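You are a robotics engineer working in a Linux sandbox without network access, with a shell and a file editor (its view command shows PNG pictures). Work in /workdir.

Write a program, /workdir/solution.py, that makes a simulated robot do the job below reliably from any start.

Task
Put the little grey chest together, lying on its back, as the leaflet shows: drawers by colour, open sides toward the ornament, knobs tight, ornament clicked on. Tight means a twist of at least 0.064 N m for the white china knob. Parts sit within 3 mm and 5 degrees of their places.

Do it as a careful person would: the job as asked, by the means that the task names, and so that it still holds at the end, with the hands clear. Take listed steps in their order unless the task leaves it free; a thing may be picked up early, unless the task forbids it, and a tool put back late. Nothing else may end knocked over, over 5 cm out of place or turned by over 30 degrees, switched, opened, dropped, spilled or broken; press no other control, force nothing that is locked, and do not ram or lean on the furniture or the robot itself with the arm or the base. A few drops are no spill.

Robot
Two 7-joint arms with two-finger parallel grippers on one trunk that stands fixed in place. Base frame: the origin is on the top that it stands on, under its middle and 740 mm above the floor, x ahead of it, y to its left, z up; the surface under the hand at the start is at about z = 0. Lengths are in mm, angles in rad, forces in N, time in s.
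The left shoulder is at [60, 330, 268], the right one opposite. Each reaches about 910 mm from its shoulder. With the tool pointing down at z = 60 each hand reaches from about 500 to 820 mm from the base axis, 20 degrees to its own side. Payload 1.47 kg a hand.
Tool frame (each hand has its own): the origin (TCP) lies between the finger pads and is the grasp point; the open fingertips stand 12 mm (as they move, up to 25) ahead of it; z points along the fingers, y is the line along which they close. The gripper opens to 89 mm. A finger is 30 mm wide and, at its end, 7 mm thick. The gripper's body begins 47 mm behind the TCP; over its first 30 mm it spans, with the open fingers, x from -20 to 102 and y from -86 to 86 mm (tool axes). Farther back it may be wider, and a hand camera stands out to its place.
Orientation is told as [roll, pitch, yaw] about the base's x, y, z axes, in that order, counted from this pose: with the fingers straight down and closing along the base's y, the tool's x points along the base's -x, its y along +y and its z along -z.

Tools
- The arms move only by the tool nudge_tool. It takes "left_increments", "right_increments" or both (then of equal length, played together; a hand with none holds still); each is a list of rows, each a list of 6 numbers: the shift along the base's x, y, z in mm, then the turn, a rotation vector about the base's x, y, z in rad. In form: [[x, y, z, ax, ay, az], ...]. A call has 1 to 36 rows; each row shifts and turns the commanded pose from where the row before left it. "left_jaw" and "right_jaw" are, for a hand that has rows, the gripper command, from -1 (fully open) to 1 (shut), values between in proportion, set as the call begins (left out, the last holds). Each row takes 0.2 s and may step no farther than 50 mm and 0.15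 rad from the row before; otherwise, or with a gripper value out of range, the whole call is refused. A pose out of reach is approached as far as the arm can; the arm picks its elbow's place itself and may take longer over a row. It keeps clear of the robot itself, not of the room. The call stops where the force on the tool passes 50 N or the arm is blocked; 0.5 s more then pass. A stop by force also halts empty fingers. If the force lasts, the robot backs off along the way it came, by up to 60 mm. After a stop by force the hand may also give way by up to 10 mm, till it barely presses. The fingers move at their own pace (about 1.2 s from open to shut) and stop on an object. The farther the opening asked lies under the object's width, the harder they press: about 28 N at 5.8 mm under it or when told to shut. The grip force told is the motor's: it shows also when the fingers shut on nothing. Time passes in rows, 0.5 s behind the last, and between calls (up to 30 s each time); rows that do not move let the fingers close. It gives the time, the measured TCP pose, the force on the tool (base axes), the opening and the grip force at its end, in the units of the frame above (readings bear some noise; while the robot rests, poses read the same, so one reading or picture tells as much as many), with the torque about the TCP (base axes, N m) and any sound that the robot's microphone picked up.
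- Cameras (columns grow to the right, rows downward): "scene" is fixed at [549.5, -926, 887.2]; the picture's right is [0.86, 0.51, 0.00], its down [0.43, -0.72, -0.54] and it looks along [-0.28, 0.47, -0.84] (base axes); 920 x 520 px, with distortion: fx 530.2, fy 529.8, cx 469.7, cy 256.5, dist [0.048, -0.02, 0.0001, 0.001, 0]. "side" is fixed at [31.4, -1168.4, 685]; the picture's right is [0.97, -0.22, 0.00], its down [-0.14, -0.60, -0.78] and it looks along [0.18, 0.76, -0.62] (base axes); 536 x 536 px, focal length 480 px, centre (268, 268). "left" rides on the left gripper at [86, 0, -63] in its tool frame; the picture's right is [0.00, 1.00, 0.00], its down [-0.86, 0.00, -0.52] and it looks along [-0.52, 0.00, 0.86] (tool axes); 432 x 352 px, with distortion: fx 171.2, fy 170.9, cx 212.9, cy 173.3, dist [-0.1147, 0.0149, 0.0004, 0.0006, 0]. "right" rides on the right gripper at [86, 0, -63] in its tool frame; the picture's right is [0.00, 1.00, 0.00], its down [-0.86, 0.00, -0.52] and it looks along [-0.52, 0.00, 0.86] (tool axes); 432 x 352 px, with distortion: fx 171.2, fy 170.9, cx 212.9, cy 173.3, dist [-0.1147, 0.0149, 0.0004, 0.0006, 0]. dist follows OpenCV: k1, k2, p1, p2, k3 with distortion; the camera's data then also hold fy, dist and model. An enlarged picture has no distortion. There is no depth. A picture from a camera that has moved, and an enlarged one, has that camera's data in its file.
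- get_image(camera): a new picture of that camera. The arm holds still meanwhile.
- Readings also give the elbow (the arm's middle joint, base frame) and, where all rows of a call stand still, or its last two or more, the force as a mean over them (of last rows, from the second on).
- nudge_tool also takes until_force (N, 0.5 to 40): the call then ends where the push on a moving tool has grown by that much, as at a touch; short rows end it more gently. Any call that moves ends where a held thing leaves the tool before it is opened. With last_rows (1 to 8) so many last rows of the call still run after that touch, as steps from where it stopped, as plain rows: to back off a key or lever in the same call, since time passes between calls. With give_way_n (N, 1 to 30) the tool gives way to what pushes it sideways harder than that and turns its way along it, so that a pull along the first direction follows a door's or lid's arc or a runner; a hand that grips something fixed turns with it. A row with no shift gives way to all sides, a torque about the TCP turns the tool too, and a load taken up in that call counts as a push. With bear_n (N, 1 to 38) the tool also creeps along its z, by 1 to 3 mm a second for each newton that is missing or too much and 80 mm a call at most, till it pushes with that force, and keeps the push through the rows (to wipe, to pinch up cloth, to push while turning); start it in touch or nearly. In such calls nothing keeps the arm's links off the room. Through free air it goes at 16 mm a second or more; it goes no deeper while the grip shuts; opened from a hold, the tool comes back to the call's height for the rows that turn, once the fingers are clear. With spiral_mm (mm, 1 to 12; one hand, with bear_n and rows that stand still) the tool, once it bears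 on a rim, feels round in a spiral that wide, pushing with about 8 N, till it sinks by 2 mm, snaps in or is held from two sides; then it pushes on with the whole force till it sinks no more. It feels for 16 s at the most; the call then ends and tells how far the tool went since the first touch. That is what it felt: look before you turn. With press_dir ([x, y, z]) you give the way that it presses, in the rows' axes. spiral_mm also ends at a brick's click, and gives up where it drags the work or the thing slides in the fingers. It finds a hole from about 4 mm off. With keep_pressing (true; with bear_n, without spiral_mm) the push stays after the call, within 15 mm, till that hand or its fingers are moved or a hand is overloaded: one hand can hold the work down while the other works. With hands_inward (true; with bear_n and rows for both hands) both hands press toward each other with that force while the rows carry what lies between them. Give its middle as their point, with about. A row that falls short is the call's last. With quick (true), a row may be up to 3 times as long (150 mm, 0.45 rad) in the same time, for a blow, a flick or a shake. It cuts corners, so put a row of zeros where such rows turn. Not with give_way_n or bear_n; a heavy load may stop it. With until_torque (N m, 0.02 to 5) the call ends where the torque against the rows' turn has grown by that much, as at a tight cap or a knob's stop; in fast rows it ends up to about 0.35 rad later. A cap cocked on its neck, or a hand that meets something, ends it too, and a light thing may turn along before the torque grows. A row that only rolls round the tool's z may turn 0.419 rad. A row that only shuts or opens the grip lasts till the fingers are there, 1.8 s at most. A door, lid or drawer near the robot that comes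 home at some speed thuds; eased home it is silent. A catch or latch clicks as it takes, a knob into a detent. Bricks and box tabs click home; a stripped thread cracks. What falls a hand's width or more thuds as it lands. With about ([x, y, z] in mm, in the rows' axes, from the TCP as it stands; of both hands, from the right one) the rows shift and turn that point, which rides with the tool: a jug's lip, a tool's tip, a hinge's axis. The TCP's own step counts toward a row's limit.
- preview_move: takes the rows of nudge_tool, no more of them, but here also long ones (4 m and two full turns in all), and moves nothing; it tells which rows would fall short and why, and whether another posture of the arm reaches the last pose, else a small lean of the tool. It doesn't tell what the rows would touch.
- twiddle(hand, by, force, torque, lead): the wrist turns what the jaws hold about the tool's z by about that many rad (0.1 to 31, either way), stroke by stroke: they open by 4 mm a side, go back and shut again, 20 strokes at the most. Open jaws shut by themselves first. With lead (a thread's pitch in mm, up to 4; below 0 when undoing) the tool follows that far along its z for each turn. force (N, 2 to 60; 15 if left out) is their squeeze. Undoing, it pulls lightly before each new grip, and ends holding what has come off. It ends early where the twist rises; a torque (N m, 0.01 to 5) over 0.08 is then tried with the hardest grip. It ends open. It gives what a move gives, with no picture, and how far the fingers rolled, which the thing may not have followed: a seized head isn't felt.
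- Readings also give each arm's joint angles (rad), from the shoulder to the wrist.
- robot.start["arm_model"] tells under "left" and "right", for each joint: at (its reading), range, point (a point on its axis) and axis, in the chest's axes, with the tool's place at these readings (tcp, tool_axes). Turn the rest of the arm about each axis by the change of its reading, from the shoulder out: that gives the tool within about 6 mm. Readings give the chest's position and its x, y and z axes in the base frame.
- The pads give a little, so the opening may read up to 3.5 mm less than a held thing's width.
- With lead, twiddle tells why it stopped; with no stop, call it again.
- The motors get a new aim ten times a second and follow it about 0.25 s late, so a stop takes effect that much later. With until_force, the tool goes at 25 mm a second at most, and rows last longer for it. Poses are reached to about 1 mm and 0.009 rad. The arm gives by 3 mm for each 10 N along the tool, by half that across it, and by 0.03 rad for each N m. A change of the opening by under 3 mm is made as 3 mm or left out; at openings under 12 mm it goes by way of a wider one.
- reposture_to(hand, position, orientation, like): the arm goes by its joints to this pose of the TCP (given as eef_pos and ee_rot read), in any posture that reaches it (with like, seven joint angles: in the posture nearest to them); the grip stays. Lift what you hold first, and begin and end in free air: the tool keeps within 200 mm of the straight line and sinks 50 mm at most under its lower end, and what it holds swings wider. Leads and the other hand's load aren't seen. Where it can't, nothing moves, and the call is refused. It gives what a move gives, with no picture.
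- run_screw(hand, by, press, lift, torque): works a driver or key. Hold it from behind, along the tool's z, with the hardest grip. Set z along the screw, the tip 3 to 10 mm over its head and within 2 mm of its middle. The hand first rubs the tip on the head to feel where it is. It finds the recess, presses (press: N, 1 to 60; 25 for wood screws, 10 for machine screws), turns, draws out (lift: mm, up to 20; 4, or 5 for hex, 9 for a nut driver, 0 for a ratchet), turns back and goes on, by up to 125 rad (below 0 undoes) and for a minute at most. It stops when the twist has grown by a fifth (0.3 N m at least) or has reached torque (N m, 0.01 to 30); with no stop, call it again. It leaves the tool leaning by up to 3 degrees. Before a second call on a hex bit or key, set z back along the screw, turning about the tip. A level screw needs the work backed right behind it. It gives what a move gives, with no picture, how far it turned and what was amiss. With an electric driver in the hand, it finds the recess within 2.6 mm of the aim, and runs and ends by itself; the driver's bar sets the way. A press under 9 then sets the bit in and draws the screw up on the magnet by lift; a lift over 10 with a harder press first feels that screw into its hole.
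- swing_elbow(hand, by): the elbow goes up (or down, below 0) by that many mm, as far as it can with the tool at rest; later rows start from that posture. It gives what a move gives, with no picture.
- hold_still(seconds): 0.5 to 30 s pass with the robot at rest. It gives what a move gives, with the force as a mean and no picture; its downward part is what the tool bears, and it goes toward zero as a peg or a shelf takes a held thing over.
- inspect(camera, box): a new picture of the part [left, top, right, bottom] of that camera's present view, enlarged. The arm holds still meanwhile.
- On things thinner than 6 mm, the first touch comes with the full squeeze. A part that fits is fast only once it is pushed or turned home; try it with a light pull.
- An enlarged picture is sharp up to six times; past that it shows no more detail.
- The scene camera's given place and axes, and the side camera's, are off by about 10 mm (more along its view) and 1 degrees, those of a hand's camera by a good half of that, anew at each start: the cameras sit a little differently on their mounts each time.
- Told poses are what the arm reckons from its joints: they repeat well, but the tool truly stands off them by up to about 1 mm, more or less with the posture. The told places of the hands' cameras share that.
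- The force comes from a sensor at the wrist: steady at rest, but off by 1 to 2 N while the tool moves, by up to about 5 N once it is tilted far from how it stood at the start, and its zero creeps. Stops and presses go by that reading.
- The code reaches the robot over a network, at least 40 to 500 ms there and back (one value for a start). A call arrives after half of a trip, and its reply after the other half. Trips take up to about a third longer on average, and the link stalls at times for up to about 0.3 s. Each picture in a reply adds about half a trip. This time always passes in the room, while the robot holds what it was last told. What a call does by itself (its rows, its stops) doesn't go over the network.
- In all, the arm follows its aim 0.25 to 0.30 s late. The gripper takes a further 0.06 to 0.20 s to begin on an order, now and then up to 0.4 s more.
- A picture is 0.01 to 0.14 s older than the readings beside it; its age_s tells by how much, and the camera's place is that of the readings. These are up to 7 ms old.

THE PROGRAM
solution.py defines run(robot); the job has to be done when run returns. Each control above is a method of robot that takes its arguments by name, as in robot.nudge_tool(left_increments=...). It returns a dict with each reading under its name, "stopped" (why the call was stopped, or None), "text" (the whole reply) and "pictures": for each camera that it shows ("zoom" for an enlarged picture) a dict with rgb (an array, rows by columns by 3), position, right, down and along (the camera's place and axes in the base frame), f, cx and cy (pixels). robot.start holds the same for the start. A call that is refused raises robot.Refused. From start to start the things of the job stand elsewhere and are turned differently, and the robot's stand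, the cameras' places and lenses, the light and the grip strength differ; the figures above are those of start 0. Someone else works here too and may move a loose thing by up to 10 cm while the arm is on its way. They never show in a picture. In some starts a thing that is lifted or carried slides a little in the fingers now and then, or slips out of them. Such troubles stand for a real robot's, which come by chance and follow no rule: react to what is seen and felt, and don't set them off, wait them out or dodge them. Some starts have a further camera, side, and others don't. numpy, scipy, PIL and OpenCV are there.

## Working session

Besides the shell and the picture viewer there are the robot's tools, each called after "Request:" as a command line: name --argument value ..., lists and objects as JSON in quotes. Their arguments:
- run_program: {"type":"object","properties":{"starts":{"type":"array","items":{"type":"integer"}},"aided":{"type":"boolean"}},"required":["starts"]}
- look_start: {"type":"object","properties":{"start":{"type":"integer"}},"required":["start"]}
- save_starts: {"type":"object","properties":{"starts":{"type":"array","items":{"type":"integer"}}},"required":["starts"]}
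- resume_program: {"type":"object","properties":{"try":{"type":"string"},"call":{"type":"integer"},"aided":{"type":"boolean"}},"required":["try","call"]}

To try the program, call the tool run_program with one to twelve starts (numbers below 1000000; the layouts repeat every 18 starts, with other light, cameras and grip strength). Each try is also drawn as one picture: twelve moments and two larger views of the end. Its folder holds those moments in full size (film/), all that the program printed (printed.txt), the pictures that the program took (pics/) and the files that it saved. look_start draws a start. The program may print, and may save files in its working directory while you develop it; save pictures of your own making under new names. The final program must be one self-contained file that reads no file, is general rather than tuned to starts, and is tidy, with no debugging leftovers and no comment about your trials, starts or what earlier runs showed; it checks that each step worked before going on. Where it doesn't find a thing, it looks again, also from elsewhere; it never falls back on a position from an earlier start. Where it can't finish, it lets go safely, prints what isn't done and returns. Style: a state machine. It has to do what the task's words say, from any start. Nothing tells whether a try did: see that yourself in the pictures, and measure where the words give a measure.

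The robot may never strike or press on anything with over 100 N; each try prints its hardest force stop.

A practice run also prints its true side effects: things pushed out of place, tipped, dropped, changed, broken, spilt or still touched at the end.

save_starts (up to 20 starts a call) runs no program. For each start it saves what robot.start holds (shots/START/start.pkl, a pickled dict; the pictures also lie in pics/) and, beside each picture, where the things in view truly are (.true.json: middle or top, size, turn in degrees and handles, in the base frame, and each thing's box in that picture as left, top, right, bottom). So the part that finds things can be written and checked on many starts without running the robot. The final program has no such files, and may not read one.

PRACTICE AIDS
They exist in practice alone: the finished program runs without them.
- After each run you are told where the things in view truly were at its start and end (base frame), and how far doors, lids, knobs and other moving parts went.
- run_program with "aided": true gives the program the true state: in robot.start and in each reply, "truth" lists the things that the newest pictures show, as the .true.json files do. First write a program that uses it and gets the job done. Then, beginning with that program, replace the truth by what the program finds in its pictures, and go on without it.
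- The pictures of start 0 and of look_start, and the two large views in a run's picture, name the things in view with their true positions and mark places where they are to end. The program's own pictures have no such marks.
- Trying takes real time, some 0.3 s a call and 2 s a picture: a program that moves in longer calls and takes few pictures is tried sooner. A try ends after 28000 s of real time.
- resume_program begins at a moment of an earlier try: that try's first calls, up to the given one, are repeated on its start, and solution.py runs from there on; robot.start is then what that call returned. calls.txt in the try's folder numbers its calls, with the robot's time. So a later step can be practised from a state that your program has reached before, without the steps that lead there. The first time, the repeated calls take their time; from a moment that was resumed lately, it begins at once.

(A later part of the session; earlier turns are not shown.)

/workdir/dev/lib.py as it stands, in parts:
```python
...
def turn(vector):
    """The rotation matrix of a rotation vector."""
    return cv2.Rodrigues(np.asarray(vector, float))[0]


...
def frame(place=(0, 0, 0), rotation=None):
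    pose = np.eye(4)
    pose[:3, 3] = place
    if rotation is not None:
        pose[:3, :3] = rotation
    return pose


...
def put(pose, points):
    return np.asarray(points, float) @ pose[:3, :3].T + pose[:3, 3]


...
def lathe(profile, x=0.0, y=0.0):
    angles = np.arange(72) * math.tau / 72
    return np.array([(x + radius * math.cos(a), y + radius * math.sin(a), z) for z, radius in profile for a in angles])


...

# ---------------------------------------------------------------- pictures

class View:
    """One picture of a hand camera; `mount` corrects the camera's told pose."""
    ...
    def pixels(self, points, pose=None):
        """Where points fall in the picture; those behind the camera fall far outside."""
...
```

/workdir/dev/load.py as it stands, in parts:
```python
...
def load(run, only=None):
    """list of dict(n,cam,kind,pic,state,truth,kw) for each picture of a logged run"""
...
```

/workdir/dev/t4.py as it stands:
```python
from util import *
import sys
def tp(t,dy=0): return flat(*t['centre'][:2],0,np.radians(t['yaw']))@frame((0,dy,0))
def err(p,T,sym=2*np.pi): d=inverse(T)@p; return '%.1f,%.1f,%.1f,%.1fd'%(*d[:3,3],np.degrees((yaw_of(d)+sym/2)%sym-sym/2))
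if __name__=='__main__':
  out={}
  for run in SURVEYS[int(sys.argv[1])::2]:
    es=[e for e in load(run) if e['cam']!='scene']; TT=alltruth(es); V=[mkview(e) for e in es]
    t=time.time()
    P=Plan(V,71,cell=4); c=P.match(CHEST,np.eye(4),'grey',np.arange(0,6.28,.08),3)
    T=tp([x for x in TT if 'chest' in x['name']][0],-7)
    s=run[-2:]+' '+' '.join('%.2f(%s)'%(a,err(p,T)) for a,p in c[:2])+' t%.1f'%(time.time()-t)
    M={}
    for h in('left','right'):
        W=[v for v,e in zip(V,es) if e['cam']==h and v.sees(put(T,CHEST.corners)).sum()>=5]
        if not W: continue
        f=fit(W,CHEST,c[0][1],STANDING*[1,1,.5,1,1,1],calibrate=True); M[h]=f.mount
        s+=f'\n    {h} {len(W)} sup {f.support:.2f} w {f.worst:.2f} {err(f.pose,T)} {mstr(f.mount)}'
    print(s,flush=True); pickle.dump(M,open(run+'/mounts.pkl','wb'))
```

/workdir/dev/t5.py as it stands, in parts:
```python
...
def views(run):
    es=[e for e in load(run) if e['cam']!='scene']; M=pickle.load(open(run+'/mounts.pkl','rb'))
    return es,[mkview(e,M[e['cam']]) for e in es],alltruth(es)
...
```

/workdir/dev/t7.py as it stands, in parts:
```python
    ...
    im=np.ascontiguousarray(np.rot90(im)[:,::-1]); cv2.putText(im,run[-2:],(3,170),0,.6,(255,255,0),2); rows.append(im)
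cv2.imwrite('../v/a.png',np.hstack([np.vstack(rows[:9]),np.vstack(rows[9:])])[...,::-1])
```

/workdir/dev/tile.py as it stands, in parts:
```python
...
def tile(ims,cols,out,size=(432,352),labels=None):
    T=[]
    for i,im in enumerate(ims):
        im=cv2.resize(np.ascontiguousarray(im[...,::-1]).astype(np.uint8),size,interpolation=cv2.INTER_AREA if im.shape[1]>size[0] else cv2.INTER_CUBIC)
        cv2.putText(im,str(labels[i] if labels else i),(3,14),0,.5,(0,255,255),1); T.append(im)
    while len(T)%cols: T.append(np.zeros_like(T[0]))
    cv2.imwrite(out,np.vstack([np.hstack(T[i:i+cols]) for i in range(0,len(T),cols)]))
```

View /workdir/v/a.png

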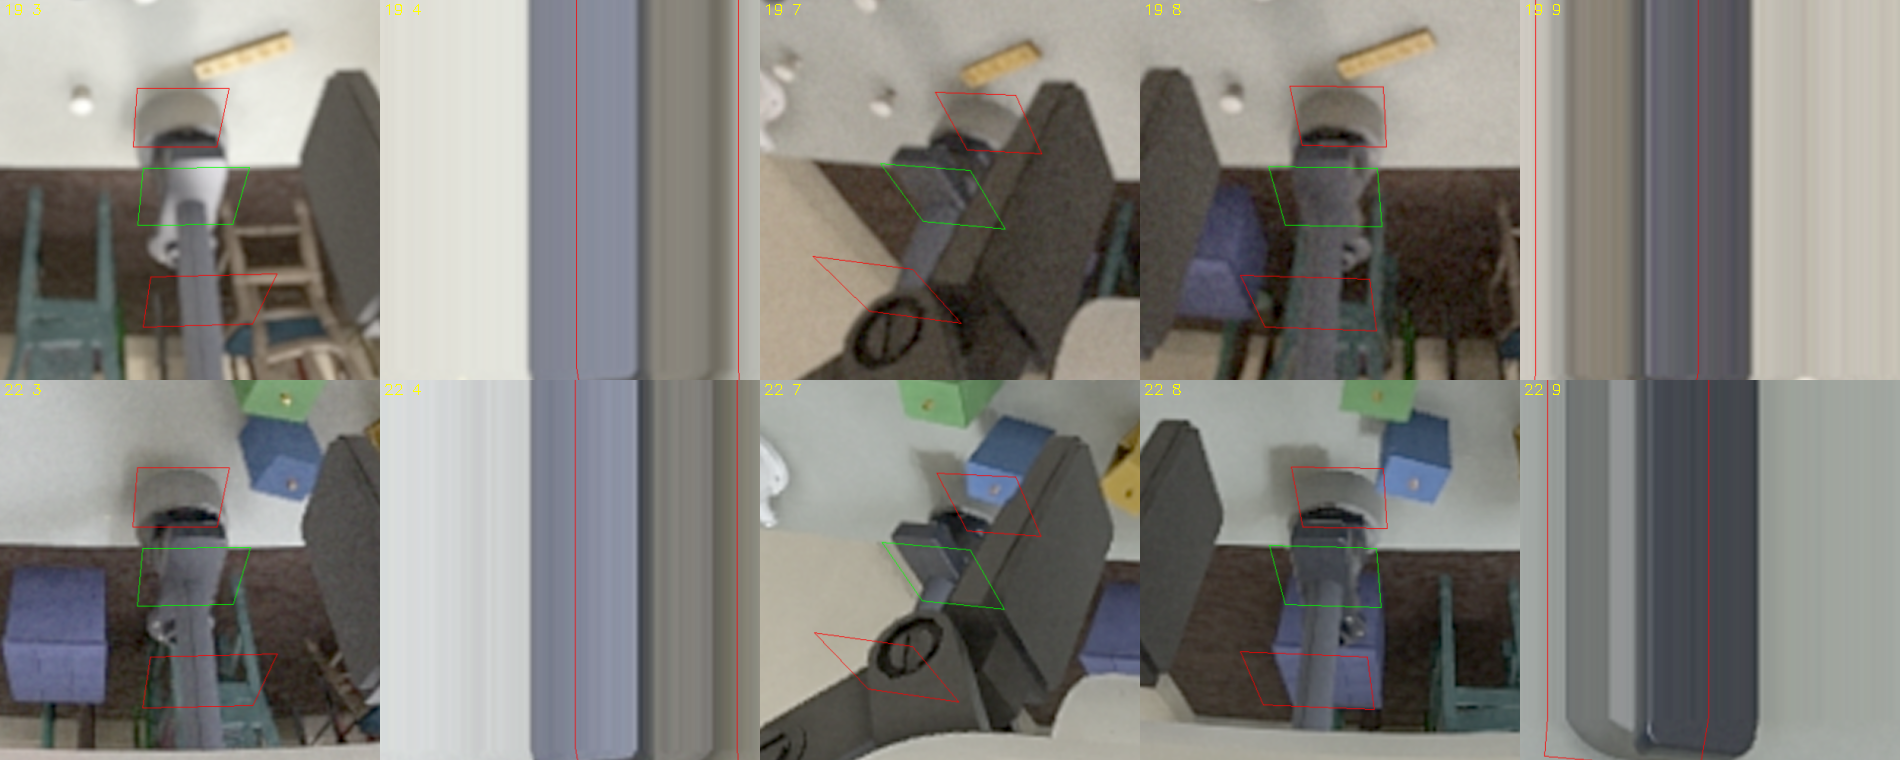

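View /workdir/v/b.png

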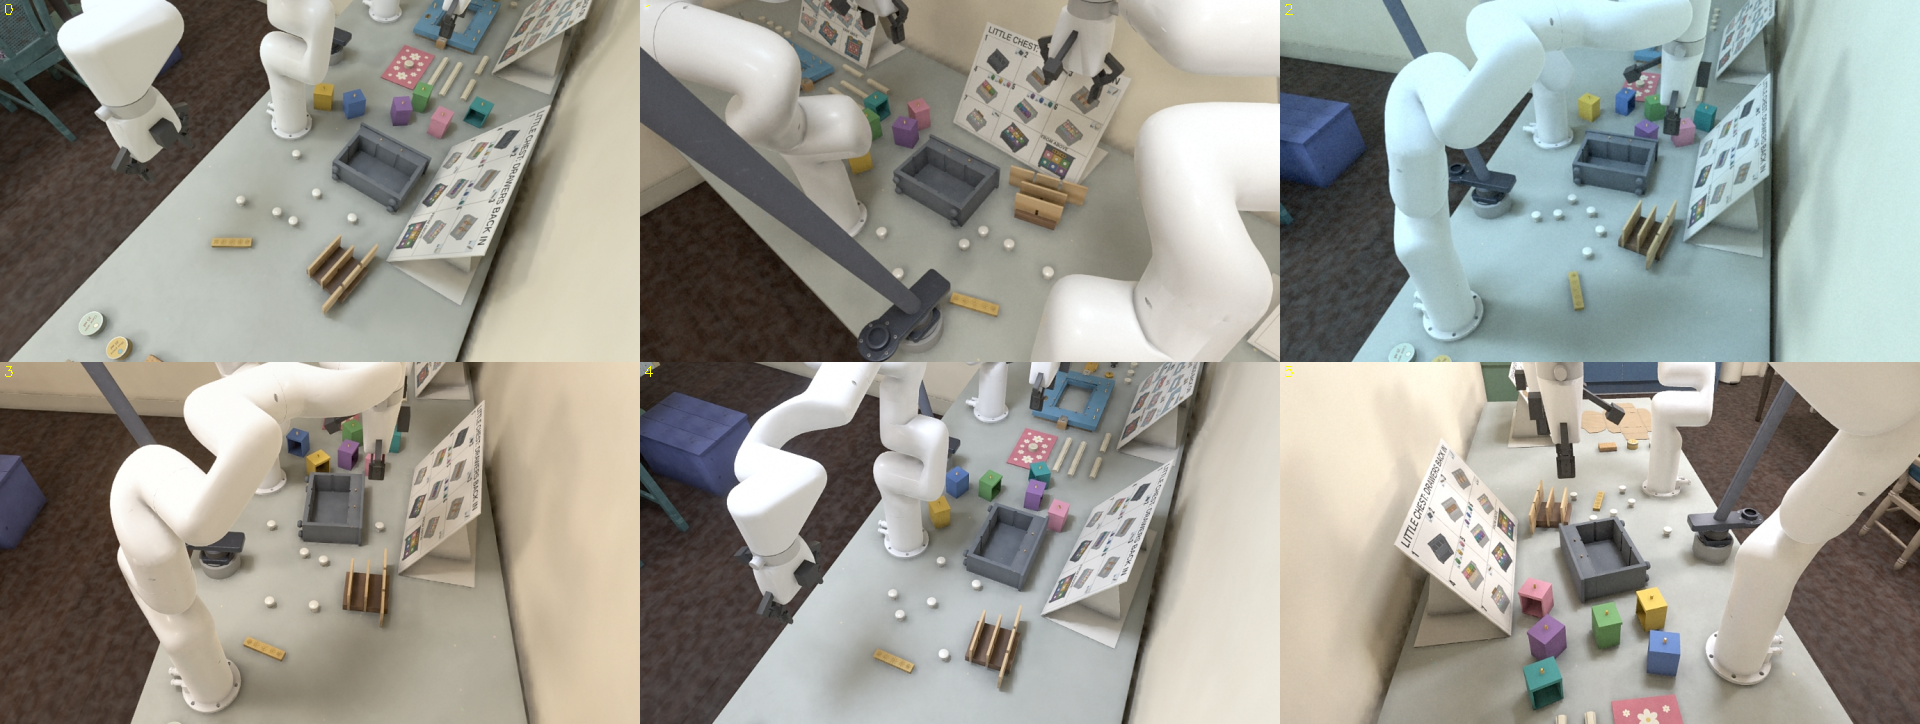

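```bash
cd /workdir/dev; cat > t8.py <<'E'
from t5 import *
ims=[];lab=[]
def box(T,lo,hi):
    C=np.array(list(itertools.product(*zip(lo,hi))),float); return [put(T,[C[i],C[j]]) for i in range(8) for j in range(i) if bin(i^j).count('1')==1]
L=box(np.eye(4),(-100,-35,85),(65,35,105))+box(frame((0,0,100),turn(Y*-.2)),(-17,-17,0),(17,17,600))
def show(v,rgb,k,w):
    im=cv2.resize(rgb,None,fx=k,fy=k,interpolation=cv2.INTER_CUBIC); im=np.clip((im/255.)**.6*255,0,255).astype(np.uint8)
    for l in L:
        q=(v.pixels(np.linspace(l[0],l[1],8))+.5)*k; cv2.polylines(im,[q.astype(np.int32)],False,(255,0,0),1)
    q=(v.pixels(lathe([(0,50)]))+.5)*k; cv2.polylines(im,[q.astype(np.int32)],True,(255,0,0),1)
    c=v.pixels(np.array([[0,0,150.]]))[0]; return cv2.getRectSubPix(im,(w,w),tuple((c+.5)*k))
for s in (1,2,3,5,7):
    st=pickle.load(open(f'../shots/{s}/start.pkl','rb')); p=st['pictures']['scene']; v=View(p,np.eye(4),np.array([[0,0,-999.,1]])); ims.append(show(v,p['rgb'],2,560))
for i,k in((1,3),(1,8),(4,7),(7,2),(7,8)):
    es,V,TT=views(SURVEYS[i]); ims.append(show(V[k],es[k]['pic']['rgb'],4,560))
tile(ims,5,'../v/a.png',(380,380))
E
python t8.py
```

```text
(no output)
```

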